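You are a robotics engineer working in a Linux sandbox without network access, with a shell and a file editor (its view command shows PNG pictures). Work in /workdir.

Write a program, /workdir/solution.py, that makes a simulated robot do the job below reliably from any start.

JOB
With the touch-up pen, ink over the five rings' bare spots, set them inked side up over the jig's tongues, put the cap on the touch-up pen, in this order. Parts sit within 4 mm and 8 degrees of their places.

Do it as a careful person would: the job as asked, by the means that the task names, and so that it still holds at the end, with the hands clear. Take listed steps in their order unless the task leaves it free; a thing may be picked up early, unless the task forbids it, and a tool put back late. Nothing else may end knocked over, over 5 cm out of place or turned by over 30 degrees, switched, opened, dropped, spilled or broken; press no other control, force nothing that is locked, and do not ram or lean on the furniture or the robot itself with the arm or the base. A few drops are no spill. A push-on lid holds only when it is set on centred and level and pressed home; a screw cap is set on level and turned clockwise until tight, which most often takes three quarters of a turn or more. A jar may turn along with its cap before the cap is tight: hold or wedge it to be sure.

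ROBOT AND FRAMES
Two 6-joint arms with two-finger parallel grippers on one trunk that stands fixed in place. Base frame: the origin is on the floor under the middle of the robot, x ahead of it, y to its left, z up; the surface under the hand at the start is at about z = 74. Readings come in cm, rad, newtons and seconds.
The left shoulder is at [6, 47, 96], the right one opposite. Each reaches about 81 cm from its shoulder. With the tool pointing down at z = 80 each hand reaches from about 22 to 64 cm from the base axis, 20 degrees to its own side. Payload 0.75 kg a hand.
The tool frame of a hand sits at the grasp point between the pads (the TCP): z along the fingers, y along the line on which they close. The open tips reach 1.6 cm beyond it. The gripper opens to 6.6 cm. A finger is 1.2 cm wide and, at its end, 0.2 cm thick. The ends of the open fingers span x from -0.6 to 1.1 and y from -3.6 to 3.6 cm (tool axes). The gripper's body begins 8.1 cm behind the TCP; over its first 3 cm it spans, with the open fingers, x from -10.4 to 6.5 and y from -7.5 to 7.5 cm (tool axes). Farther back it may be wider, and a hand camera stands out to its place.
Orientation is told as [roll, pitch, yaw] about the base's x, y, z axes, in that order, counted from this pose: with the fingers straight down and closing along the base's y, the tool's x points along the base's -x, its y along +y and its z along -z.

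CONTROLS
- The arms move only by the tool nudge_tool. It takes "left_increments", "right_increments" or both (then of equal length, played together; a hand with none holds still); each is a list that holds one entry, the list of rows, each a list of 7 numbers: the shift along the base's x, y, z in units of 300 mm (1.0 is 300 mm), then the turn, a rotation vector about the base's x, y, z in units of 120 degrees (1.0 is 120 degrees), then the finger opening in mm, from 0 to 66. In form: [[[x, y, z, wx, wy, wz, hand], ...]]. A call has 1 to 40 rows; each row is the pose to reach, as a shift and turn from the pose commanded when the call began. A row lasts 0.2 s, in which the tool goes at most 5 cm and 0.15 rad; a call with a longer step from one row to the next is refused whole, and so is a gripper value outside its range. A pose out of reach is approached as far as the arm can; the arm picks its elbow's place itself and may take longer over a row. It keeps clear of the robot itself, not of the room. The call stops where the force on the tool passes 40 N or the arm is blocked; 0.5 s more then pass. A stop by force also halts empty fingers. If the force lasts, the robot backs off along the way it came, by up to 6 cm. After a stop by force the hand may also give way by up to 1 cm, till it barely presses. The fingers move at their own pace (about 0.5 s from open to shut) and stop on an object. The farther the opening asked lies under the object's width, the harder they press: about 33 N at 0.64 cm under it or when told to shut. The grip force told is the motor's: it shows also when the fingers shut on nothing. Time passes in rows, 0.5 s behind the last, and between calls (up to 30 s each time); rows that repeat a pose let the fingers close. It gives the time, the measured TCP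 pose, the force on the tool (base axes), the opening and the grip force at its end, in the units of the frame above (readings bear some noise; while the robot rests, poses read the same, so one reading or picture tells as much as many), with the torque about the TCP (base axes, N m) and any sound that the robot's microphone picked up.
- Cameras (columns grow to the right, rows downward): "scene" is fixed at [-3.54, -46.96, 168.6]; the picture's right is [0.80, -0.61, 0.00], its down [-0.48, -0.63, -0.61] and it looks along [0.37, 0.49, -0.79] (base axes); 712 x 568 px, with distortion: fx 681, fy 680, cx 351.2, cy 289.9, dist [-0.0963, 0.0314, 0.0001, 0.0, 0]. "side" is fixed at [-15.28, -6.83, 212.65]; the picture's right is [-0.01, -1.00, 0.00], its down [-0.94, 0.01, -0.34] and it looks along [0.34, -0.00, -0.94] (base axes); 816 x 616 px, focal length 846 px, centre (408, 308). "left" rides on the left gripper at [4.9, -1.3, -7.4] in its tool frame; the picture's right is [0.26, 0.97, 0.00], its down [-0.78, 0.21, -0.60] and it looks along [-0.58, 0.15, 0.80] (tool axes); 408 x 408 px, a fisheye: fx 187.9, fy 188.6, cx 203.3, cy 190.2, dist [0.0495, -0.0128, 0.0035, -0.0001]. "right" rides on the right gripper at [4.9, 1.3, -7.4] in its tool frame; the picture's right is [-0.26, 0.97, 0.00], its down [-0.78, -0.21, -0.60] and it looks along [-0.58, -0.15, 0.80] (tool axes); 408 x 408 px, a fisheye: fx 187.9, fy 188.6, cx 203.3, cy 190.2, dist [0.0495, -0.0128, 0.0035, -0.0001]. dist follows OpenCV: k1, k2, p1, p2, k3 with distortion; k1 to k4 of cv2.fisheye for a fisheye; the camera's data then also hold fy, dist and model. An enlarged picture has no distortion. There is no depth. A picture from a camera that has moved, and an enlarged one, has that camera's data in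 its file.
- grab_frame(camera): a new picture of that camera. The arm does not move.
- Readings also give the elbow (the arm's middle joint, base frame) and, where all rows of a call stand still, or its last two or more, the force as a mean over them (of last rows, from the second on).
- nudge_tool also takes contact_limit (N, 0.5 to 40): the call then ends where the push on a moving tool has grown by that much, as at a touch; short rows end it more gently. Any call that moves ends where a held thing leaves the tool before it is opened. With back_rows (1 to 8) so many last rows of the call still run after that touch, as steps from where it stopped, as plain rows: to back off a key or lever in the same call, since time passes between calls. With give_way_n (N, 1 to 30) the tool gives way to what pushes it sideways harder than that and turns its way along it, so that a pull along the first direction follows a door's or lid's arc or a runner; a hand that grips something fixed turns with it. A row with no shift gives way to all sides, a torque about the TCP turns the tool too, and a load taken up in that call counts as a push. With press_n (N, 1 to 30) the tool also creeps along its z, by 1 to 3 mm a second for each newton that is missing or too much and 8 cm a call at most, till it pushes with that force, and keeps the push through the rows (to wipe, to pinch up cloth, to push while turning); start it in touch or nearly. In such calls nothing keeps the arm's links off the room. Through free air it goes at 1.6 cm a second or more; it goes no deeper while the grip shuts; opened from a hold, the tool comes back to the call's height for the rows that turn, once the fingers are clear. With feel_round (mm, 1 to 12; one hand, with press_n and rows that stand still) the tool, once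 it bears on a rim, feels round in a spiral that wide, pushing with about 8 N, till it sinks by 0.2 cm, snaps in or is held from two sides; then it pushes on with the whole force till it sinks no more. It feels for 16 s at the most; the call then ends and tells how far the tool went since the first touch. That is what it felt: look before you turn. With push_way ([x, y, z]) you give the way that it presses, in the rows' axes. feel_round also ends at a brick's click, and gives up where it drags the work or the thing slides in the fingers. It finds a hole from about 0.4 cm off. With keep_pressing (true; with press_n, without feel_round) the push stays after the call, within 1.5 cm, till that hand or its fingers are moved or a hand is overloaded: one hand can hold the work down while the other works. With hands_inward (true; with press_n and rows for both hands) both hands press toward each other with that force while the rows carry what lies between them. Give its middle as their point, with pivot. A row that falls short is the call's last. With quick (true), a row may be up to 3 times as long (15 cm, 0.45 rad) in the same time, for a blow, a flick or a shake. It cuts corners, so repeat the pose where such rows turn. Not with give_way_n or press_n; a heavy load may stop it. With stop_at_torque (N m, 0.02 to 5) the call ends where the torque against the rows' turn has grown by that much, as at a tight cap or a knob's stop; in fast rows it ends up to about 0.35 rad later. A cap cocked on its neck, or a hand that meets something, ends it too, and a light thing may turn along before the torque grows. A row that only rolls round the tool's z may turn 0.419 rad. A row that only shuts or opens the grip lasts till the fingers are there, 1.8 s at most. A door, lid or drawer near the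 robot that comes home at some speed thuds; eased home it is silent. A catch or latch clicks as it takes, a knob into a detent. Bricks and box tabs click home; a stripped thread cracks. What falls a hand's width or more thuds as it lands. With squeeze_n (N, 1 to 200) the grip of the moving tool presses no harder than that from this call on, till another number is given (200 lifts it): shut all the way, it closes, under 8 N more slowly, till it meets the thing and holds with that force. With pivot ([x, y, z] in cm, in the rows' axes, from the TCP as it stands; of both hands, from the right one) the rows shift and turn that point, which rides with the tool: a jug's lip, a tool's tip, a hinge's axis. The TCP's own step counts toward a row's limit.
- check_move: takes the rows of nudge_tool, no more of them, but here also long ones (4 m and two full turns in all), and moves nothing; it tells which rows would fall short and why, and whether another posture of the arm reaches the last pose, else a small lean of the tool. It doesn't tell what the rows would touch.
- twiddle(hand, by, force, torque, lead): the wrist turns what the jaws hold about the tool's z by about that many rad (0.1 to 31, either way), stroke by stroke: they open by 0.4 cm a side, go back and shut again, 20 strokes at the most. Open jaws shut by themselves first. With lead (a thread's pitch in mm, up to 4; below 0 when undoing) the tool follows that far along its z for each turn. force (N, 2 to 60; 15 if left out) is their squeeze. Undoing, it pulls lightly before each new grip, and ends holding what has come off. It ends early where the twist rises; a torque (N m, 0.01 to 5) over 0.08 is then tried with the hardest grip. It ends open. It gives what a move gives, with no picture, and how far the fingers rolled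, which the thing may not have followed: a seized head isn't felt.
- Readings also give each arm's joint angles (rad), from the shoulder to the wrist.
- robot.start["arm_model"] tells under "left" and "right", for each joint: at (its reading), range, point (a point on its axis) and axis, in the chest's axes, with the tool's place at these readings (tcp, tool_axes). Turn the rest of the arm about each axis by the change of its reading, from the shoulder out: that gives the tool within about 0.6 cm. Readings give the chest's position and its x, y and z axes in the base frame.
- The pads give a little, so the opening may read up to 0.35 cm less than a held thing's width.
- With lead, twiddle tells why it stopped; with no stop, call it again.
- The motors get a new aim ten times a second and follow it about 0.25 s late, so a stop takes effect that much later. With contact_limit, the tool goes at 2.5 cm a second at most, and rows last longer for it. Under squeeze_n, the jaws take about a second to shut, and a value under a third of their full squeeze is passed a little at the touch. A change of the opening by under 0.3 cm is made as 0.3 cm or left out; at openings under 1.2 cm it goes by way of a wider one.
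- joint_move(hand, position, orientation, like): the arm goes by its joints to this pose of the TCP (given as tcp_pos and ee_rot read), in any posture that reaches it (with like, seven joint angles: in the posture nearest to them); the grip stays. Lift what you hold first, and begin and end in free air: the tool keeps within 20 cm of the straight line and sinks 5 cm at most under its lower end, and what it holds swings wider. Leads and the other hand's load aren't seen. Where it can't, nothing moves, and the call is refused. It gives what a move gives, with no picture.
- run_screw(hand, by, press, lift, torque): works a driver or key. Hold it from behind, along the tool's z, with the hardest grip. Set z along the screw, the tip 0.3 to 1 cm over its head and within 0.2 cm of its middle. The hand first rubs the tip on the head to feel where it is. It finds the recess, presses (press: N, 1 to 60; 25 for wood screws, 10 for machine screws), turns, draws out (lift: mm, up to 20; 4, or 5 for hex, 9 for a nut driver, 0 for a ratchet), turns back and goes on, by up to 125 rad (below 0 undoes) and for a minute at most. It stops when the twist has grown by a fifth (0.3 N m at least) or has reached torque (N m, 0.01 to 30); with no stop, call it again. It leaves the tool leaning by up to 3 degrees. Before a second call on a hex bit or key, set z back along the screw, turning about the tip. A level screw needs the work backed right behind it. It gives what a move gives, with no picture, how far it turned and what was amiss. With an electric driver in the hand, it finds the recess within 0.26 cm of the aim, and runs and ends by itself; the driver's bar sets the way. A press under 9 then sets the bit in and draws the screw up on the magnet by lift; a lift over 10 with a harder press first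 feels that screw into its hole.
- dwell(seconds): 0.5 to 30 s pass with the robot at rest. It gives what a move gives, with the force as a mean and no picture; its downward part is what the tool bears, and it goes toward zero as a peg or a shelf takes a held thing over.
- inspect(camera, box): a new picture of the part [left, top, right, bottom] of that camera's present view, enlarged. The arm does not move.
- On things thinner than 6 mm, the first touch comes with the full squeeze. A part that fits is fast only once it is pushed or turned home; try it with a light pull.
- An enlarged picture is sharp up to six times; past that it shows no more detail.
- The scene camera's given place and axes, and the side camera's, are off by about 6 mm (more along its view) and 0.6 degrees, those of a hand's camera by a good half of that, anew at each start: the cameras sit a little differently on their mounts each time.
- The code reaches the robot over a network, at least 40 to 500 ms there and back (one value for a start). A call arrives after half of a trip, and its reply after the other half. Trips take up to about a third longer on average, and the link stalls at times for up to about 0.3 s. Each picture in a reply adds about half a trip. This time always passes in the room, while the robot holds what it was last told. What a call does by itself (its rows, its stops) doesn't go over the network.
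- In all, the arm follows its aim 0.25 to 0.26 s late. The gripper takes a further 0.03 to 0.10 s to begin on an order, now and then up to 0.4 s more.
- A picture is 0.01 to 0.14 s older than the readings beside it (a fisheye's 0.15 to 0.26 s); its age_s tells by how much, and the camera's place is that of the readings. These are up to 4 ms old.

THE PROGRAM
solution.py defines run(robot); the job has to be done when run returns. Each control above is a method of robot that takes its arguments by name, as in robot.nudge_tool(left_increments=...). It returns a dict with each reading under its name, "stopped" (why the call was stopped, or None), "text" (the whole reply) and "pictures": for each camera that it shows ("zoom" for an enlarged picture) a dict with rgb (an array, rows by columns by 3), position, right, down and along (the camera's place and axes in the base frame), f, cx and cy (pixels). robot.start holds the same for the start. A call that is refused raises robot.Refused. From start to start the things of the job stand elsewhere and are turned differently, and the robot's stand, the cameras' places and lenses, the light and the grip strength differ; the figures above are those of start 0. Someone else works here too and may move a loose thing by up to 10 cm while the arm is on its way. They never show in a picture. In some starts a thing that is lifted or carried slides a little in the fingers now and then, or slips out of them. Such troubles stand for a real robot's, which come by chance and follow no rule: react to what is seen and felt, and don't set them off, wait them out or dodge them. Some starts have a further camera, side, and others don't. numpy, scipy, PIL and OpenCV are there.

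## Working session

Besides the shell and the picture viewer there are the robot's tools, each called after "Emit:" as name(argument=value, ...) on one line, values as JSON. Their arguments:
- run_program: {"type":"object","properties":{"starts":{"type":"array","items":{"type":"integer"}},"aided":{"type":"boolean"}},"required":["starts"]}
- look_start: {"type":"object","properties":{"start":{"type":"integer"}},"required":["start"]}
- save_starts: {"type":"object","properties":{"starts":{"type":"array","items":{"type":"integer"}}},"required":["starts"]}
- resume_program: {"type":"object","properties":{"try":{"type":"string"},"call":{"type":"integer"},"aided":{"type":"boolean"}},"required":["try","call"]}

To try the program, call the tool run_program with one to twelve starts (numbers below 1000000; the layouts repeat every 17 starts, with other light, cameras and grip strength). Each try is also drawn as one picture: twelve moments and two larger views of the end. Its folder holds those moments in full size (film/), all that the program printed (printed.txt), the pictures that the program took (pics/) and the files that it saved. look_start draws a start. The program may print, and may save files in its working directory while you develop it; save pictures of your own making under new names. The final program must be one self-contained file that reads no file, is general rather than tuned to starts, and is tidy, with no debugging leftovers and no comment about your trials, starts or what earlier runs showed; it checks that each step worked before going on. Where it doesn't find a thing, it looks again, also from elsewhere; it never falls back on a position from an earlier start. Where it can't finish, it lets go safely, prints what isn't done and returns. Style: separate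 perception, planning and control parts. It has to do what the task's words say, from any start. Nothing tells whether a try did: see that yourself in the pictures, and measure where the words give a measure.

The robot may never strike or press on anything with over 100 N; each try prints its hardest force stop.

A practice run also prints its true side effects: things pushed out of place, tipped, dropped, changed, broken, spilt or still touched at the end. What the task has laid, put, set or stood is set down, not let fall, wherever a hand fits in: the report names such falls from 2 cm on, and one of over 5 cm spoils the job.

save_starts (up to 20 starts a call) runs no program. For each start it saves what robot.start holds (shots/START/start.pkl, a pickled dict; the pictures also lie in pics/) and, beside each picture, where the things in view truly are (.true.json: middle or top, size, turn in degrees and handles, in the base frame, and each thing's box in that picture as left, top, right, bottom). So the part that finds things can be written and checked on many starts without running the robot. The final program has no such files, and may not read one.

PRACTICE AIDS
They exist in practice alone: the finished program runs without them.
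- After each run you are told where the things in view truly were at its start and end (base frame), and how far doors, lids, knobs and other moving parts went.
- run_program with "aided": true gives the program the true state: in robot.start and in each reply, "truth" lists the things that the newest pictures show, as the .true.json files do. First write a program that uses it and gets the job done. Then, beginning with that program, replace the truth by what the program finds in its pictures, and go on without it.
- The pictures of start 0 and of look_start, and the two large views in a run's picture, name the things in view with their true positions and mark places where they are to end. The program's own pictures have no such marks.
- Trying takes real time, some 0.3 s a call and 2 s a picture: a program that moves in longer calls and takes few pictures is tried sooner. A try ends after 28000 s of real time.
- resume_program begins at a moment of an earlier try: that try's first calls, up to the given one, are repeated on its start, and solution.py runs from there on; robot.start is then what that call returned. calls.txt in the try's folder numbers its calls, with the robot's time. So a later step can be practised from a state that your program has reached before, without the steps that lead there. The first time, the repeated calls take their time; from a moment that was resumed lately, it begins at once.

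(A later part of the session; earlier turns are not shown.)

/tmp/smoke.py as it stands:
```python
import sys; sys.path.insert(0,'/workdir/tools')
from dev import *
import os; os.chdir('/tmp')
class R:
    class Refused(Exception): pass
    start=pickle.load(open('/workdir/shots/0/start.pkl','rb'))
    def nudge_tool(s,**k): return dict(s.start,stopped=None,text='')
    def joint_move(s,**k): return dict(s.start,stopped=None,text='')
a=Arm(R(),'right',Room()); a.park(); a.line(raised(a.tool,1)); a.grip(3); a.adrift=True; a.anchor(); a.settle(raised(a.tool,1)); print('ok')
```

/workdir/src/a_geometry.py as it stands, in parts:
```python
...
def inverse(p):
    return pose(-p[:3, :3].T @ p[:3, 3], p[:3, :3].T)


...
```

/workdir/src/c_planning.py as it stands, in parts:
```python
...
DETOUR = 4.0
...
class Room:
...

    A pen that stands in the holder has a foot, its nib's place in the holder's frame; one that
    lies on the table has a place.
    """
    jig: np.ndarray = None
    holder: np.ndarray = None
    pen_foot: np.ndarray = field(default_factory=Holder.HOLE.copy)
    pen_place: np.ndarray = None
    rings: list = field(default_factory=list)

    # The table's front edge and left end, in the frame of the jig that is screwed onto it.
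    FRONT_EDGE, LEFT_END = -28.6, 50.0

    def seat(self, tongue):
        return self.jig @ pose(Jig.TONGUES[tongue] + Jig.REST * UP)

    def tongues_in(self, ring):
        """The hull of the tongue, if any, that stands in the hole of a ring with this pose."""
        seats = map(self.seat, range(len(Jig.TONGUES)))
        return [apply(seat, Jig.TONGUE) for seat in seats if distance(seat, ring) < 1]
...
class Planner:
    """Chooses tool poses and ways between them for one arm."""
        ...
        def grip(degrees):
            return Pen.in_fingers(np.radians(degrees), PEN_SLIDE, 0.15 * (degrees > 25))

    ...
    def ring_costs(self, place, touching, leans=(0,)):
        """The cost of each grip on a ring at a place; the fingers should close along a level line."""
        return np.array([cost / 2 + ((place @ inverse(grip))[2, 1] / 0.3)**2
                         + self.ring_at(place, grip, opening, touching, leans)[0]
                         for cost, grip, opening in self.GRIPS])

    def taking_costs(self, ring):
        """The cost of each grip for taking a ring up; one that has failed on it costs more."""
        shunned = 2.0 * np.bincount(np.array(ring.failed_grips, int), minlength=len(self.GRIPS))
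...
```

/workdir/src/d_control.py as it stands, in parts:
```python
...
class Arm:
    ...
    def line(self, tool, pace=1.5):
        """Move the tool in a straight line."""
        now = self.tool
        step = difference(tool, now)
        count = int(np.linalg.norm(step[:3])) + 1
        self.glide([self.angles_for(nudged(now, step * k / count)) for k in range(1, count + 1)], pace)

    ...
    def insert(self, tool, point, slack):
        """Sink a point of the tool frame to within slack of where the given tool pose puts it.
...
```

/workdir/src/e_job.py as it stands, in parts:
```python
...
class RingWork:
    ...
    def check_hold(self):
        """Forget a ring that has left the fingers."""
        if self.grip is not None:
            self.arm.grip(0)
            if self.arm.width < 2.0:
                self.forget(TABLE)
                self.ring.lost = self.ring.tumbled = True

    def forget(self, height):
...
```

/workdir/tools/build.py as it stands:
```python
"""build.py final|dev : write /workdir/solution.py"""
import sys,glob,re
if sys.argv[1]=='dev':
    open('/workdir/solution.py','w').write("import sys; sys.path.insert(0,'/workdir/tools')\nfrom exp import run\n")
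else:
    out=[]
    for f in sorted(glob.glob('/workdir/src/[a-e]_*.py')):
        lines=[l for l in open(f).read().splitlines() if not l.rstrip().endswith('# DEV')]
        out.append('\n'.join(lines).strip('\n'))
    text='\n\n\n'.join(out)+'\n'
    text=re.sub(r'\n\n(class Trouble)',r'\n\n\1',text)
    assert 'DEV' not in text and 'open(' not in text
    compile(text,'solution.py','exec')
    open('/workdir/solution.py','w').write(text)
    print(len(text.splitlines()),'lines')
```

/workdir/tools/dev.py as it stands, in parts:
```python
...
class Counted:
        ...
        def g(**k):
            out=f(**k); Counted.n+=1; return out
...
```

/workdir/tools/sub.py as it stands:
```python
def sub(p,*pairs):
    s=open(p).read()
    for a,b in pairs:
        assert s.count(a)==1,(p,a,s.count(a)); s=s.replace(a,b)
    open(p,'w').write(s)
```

```bash
cd /workdir; python - <<'E'
import sys; sys.path.insert(0,'tools')
from sub import sub
sub('src/c_planning.py',
('''    rings: list = field(default_factory=list)

''','''    rings: list = field(default_factory=list)
    rings_slip: bool = False

'''),
('''        """The cost of each grip on a ring at a place; the fingers should close along a level line."""
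        return np.array([cost / 2 + ((place @ inverse(grip))[2, 1] / 0.3)**2
''','''        """The cost of each grip on a ring at a place; the fingers should close along a level line.

        Once a ring has slipped out, it is worth a detour not to hold one by its tapered ends.
        """
        unsure = (DETOUR + 1) * self.room.rings_slip
        return np.array([(cost + unsure * abs(grip[1, 1])) / 2 + ((place @ inverse(grip))[2, 1] / 0.3)**2
'''))
sub('src/e_job.py',
('''                self.ring.lost = self.ring.tumbled = True
''','''                self.ring.lost = self.ring.tumbled = self.room.rings_slip = True
'''))
E
python /tmp/smoke.py; python - <<'E'
import sys; sys.path.insert(0,'/workdir/tools')
from dev import *
print([(round(abs(g[1,1]),2),o) for c,g,o in Planner.GRIPS[::3]])
E
python tools/build.py dev
```

```text
ok
[(np.float64(1.0), 66.0), (np.float64(1.0), 66.0), (np.float64(0.0), 52.0), (np.float64(0.0), 52.0), (np.float64(1.0), 66.0), (np.float64(1.0), 66.0), (np.float64(0.0), 52.0), (np.float64(0.0), 52.0)]
```

Emit:
run_program(starts=[3004,17,112,1], aided=true)

```text
start 3004: the program ran to its end; ended at 1183 s after 961 calls; force stops 0; side effects: none; picture: runs/071_start3004/film.png
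truly, at the start (base frame, cm): touch-up pen middle [32.3, -20.3, 81.7], turned -63.0 degrees; drying jig middle [48.4, 14.0, 75.5], turned -90.0 degrees; coated ring middle [34.5, 24.2, 74.2], turned -153.0 degrees; coated ring middle [38.9, 5.2, 74.2], turned 80.0 degrees; coated ring middle [25.0, 19.1, 74.2], turned 94.0 degrees; coated ring middle [31.2, 2.7, 74.2], turned -28.0 degrees; coated ring middle [56.7, -11.4, 74.2], turned -53.0 degrees; pen cap middle [29.6, -14.7, 76.5], turned -63.0 degrees; pen holder middle [30.9, -17.3, 77.3], turned -63.0 degrees; drying leaflet middle [71.0, 22.3, 87.3], turned -78.0 degrees
truly, at the end (base frame, cm): touch-up pen middle [32.2, -20.1, 82.6], turned -59.0 degrees; drying jig middle [48.4, 14.0, 75.5], turned -90.0 degrees; coated ring middle [48.7, 29.1, 76.0], turned -90.0 degrees; coated ring middle [48.6, 21.6, 76.0], turned -90.0 degrees; coated ring middle [48.6, 14.1, 76.0], turned -91.0 degrees; coated ring middle [48.7, 6.4, 76.0], turned -90.0 degrees; coated ring middle [48.6, -1.2, 76.0], turned -90.0 degrees; ring bundle middle [44.7, -54.0, 76.1], turned -75.0 degrees; tray left inner wall middle [42.6, -66.7, 74.1], turned to 0.0 degrees (shut 90.0, open 0.0); tray left front ear middle [33.5, -72.2, 74.1], turned to 0.0 degrees (shut 90.0, open 0.0); tray left wall top middle [42.6, -69.5, 74.1], turned to 0.0 degrees (shut 90.0, open 0.0); tray left outer wall middle [42.6, -72.3, 74.1], turned to 0.0 degrees (shut 90.0, open 0.0); pen cap middle [32.2, -20.1, 76.6], turned -70.0 degrees; tray left back ear middle [51.7, -72.2, 74.1], turned to 0.0 degrees (shut 90.0, open 0.0); pen holder middle [30.8, -17.3, 77.3], turned -65.0 degrees; raw slider middle [33.9, 84.5, 76.5], turned -90.0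 degrees
truly, parts that move: tray left inner wall turns from 90 (shut) to 0 (open) degrees: 0 at the start, 0 to 0 on the way, 0 at the end; tray left front ear turns from 90 (shut) to 0 (open) degrees: 0 at the start, 0 to 0 on the way, 0 at the end; tray left wall top turns from 90 (shut) to 0 (open) degrees: 0 at the start, 0 to 0 on the way, 0 at the end; tray left outer wall turns from 90 (shut) to 0 (open) degrees: 0 at the start, 0 to 0 on the way, 0 at the end; tray left back ear turns from 90 (shut) to 0 (open) degrees: 0 at the start, 0 to 0 on the way, 0 at the end; tray front wall turns from 90 (shut) to 0 (open) degrees: 0 at the start, 0 to 0 on the way, 0 at the end
Trying again: a ring is not where it was.
Trying again: the left arm was stopped: stopped in row 9 (left hand): the held thing left the tool; the commanded pose is now the measured one.
Trying again: the pen did not go into its hole.
Done.

start 17: the program ran to its end; ended at 1034 s after 787 calls; force stops 0; side effects: none; picture: runs/071_start17/film.png
truly, at the start (base frame, cm): touch-up pen middle [40.3, -33.3, 81.7], turned -101.0 degrees; drying jig middle [43.4, 4.0, 75.5], turned -90.0 degrees; coated ring middle [32.3, 22.8, 74.2], turned -115.0 degrees; coated ring middle [33.2, -17.9, 74.2], turned -4.0 degrees; coated ring middle [33.6, 5.6, 74.2], turned 152.0 degrees; coated ring middle [26.1, -3.3, 74.2], turned -51.0 degrees; coated ring middle [26.0, -19.6, 74.2], turned -13.0 degrees; pen holder middle [41.1, -30.1, 77.3], turned -101.0 degrees; pen cap middle [41.6, -27.2, 76.5], turned -101.0 degrees; drying leaflet middle [65.4, 16.3, 87.3], turned -97.0 degrees; ring bundle middle [39.6, -64.0, 76.1], turned -75.0 degrees; lot basket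 middle [69.6, -38.0, 77.5], turned -86.0 degrees
truly, at the end (base frame, cm): touch-up pen middle [40.5, -33.1, 82.6], turned -101.0 degrees; drying jig middle [43.4, 4.0, 75.5], turned -90.0 degrees; coated ring middle [43.7, 19.1, 76.0], turned -90.0 degrees; coated ring middle [43.7, 11.6, 76.0], turned -91.0 degrees; coated ring middle [43.7, 4.0, 76.0], turned -90.0 degrees; coated ring middle [43.6, -3.6, 76.0], turned -90.0 degrees; coated ring middle [43.7, -11.2, 76.0], turned -90.0 degrees; ring bundle middle [39.6, -64.0, 76.1], turned -75.0 degrees; pen cap middle [40.5, -33.1, 76.6], turned -103.0 degrees; raw slider middle [28.9, 74.5, 76.5], turned -90.0 degrees; pen holder middle [41.1, -30.1, 77.3], turned -102.0 degrees; raw rectangle ring middle [33.2, 74.5, 76.5], turned -90.0 degrees; raw d-ring middle [37.5, 74.5, 76.6], turned -90.0 degrees; raw rectangle ring middle [41.8, 74.5, 76.5], turned -90.0 degrees; casting holder middle [39.6, 74.5, 74.8], turned -90.0 degrees; tray left inner wall middle [37.6, -76.7, 74.1], turned to 0.0 degrees (shut 90.0, open 0.0)
truly, parts that move: tray left inner wall turns from 90 (shut) to 0 (open) degrees: 0 at the start, 0 to 0 on the way, 0 at the end; tray left wall top turns from 90 (shut) to 0 (open) degrees: 0 at the start, 0 to 0 on the way, 0 at the end; tray left front ear turns from 90 (shut) to 0 (open) degrees: 0 at the start, 0 to 0 on the way, 0 at the end; tray left outer wall turns from 90 (shut) to 0 (open) degrees: 0 at the start, 0 to 0 on the way, 0 at the end
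Done.

start 112: the program ran to its end; ended at 1075 s after 896 calls; force stops 0; side effects: none; picture: runs/071_start112/film.png
truly, at the start (base frame, cm): touch-up pen middle [42.2, -25.1, 81.7], turned -81.0 degrees; drying jig middle [48.4, 14.0, 75.5], turned -90.0 degrees; coated ring middle [34.1, 3.8, 74.2], turned 169.0 degrees; coated ring middle [38.0, 38.9, 74.2], turned 90.0 degrees; coated ring middle [30.3, -9.1, 74.2], turned 121.0 degrees; coated ring middle [39.6, -5.5, 74.2], turned 42.0 degrees; coated ring middle [29.7, 21.6, 74.2], turned 126.0 degrees; pen cap middle [41.3, -19.0, 76.5], turned -81.0 degrees; pen holder middle [41.8, -21.9, 77.3], turned -81.0 degrees
truly, at the end (base frame, cm): touch-up pen middle [42.1, -25.1, 82.6], turned -70.0 degrees; drying jig middle [48.4, 14.0, 75.5], turned -90.0 degrees; coated ring middle [48.6, 29.1, 76.0], turned -90.0 degrees; coated ring middle [48.7, 21.7, 76.0], turned -90.0 degrees; coated ring middle [48.7, 14.0, 76.0], turned -90.0 degrees; coated ring middle [48.7, 6.4, 76.0], turned -90.0 degrees; coated ring middle [48.7, -1.2, 76.0], turned -89.0 degrees; ring bundle middle [44.7, -54.0, 76.1], turned -75.0 degrees; tray left inner wall middle [42.6, -66.7, 74.1], turned to 0.0 degrees (shut 90.0, open 0.0); tray left front ear middle [33.5, -72.2, 74.1], turned to 0.0 degrees (shut 90.0, open 0.0); tray left wall top middle [42.6, -69.5, 74.1], turned to 0.0 degrees (shut 90.0, open 0.0); tray left outer wall middle [42.6, -72.3, 74.1], turned to 0.0 degrees (shut 90.0, open 0.0); pen cap middle [42.0, -25.1, 76.6], turned -82.0 degrees; pen holder middle [41.7, -22.0, 77.3], turned -83.0 degrees; tray left back ear middle [51.7, -72.2, 74.1], turned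 to 0.0 degrees (shut 90.0, open 0.0); raw slider middle [33.9, 84.5, 76.5], turned -90.0 degrees
truly, parts that move: tray left inner wall turns from 90 (shut) to 0 (open) degrees: 0 at the start, 0 to 0 on the way, 0 at the end; tray left front ear turns from 90 (shut) to 0 (open) degrees: 0 at the start, 0 to 0 on the way, 0 at the end; tray left wall top turns from 90 (shut) to 0 (open) degrees: 0 at the start, 0 to 0 on the way, 0 at the end; tray left outer wall turns from 90 (shut) to 0 (open) degrees: 0 at the start, 0 to 0 on the way, 0 at the end; tray left back ear turns from 90 (shut) to 0 (open) degrees: 0 at the start, 0 to 0 on the way, 0 at the end; tray front wall turns from 90 (shut) to 0 (open) degrees: 0 at the start, 0 to 0 on the way, 0 at the end
Trying again: the left arm was stopped: stopped in row 6 (left hand): the held thing left the tool; the commanded pose is now the measured one.
Trying again: a ring is not where it was.
Done.

start 1: the program ran to its end; ended at 921 s after 803 calls; force stops 0; side effects: none; picture: runs/071_start1/film.png
truly, at the start (base frame, cm): touch-up pen middle [30.6, -14.6, 81.7], turned -74.0 degrees; drying jig middle [48.4, 19.0, 75.5], turned -90.0 degrees; coated ring middle [30.6, 39.0, 74.2], turned -63.0 degrees; coated ring middle [41.0, 45.7, 74.2], turned 62.0 degrees; coated ring middle [38.5, 22.5, 74.2], turned -70.0 degrees; coated ring middle [27.1, 9.7, 74.2], turned 57.0 degrees; coated ring middle [41.7, 4.4, 74.2], turned 115.0 degrees; pen holder middle [29.8, -11.4, 77.3], turned -74.0 degrees; pen cap middle [29.0, -8.6, 76.5], turned -74.0 degrees; drying leaflet middle [72.6, 32.9, 87.3], turned -87.0 degrees
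truly, at the end (base frame, cm): touch-up pen middle [30.5, -14.2, 82.6], turned -76.0 degrees; drying jig middle [48.4, 19.0, 75.5], turned -90.0 degrees; coated ring middle [48.6, 34.2, 76.0], turned -90.0 degrees; coated ring middle [48.7, 26.5, 76.0], turned -90.0 degrees; coated ring middle [48.7, 19.0, 76.0], turned -90.0 degrees; coated ring middle [48.7, 11.4, 76.0], turned -90.0 degrees; coated ring middle [48.7, 3.8, 76.0], turned -90.0 degrees; ring bundle middle [44.6, -49.0, 76.1], turned -75.0 degrees; tray left front ear middle [33.5, -67.2, 74.1], turned to 0.0 degrees (shut 90.0, open 0.0); tray left inner wall middle [42.6, -61.7, 74.1], turned to 0.0 degrees (shut 90.0, open 0.0); tray left wall top middle [42.6, -64.5, 74.1], turned to 0.0 degrees (shut 90.0, open 0.0); tray left outer wall middle [42.6, -67.3, 74.1], turned to 0.0 degrees (shut 90.0, open 0.0); tray front wall middle [33.4, -80.0, 74.1], turned to 0.0 degrees (shut 90.0, open 0.0); tray left back ear middle [51.6, -67.2, 74.1], turned to 0.0 degrees (shut 90.0, open 0.0); tray middle [42.6, -80.0, 74.1], turned -90.0 degrees
truly, parts that move: tray left front ear turns from 90 (shut) to 0 (open) degrees: 0 at the start, 0 to 0 on the way, 0 at the end; tray left inner wall turns from 90 (shut) to 0 (open) degrees: 0 at the start, 0 to 0 on the way, 0 at the end; tray left wall top turns from 90 (shut) to 0 (open) degrees: 0 at the start, 0 to 0 on the way, 0 at the end; tray left outer wall turns from 90 (shut) to 0 (open) degrees: 0 at the start, 0 to 0 on the way, 0 at the end; tray left back ear turns from 90 (shut) to 0 (open) degrees: 0 at the start, 0 to 0 on the way, 0 at the end; tray front wall turns from 90 (shut) to 0 (open) degrees: 0 at the start, 0 to 0 on the way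, 0 at the end
Done.
```

```bash
cd /workdir && python tools/build.py final && wc -l solution.py && awk 'length>120' solution.py | head && python /tmp/smoke.py; diff /tmp/final_070.py solution.py; ls runs | tail -5
```

```text
2730 lines
2730 solution.py
ok
1055a1056
>     rings_slip: bool = False
1370,1371c1371,1376
<         """The cost of each grip on a ring at a place; the fingers should close along a level line."""
<         return np.array([cost / 2 + ((place @ inverse(grip))[2, 1] / 0.3)**2
---
>         """The cost of each grip on a ring at a place; the fingers should close along a level line.
> 
>         Once a ring has slipped out, it is worth a detour not to hold one by its tapered ends.
>         """
>         unsure = (DETOUR + 1) * self.room.rings_slip
>         return np.array([(cost + unsure * abs(grip[1, 1])) / 2 + ((place @ inverse(grip))[2, 1] / 0.3)**2
2426c2431
<                 self.ring.lost = self.ring.tumbled = True
---
>                 self.ring.lost = self.ring.tumbled = self.room.rings_slip = True
070_start3011
071_start1
071_start112
071_start17
071_start3004
```

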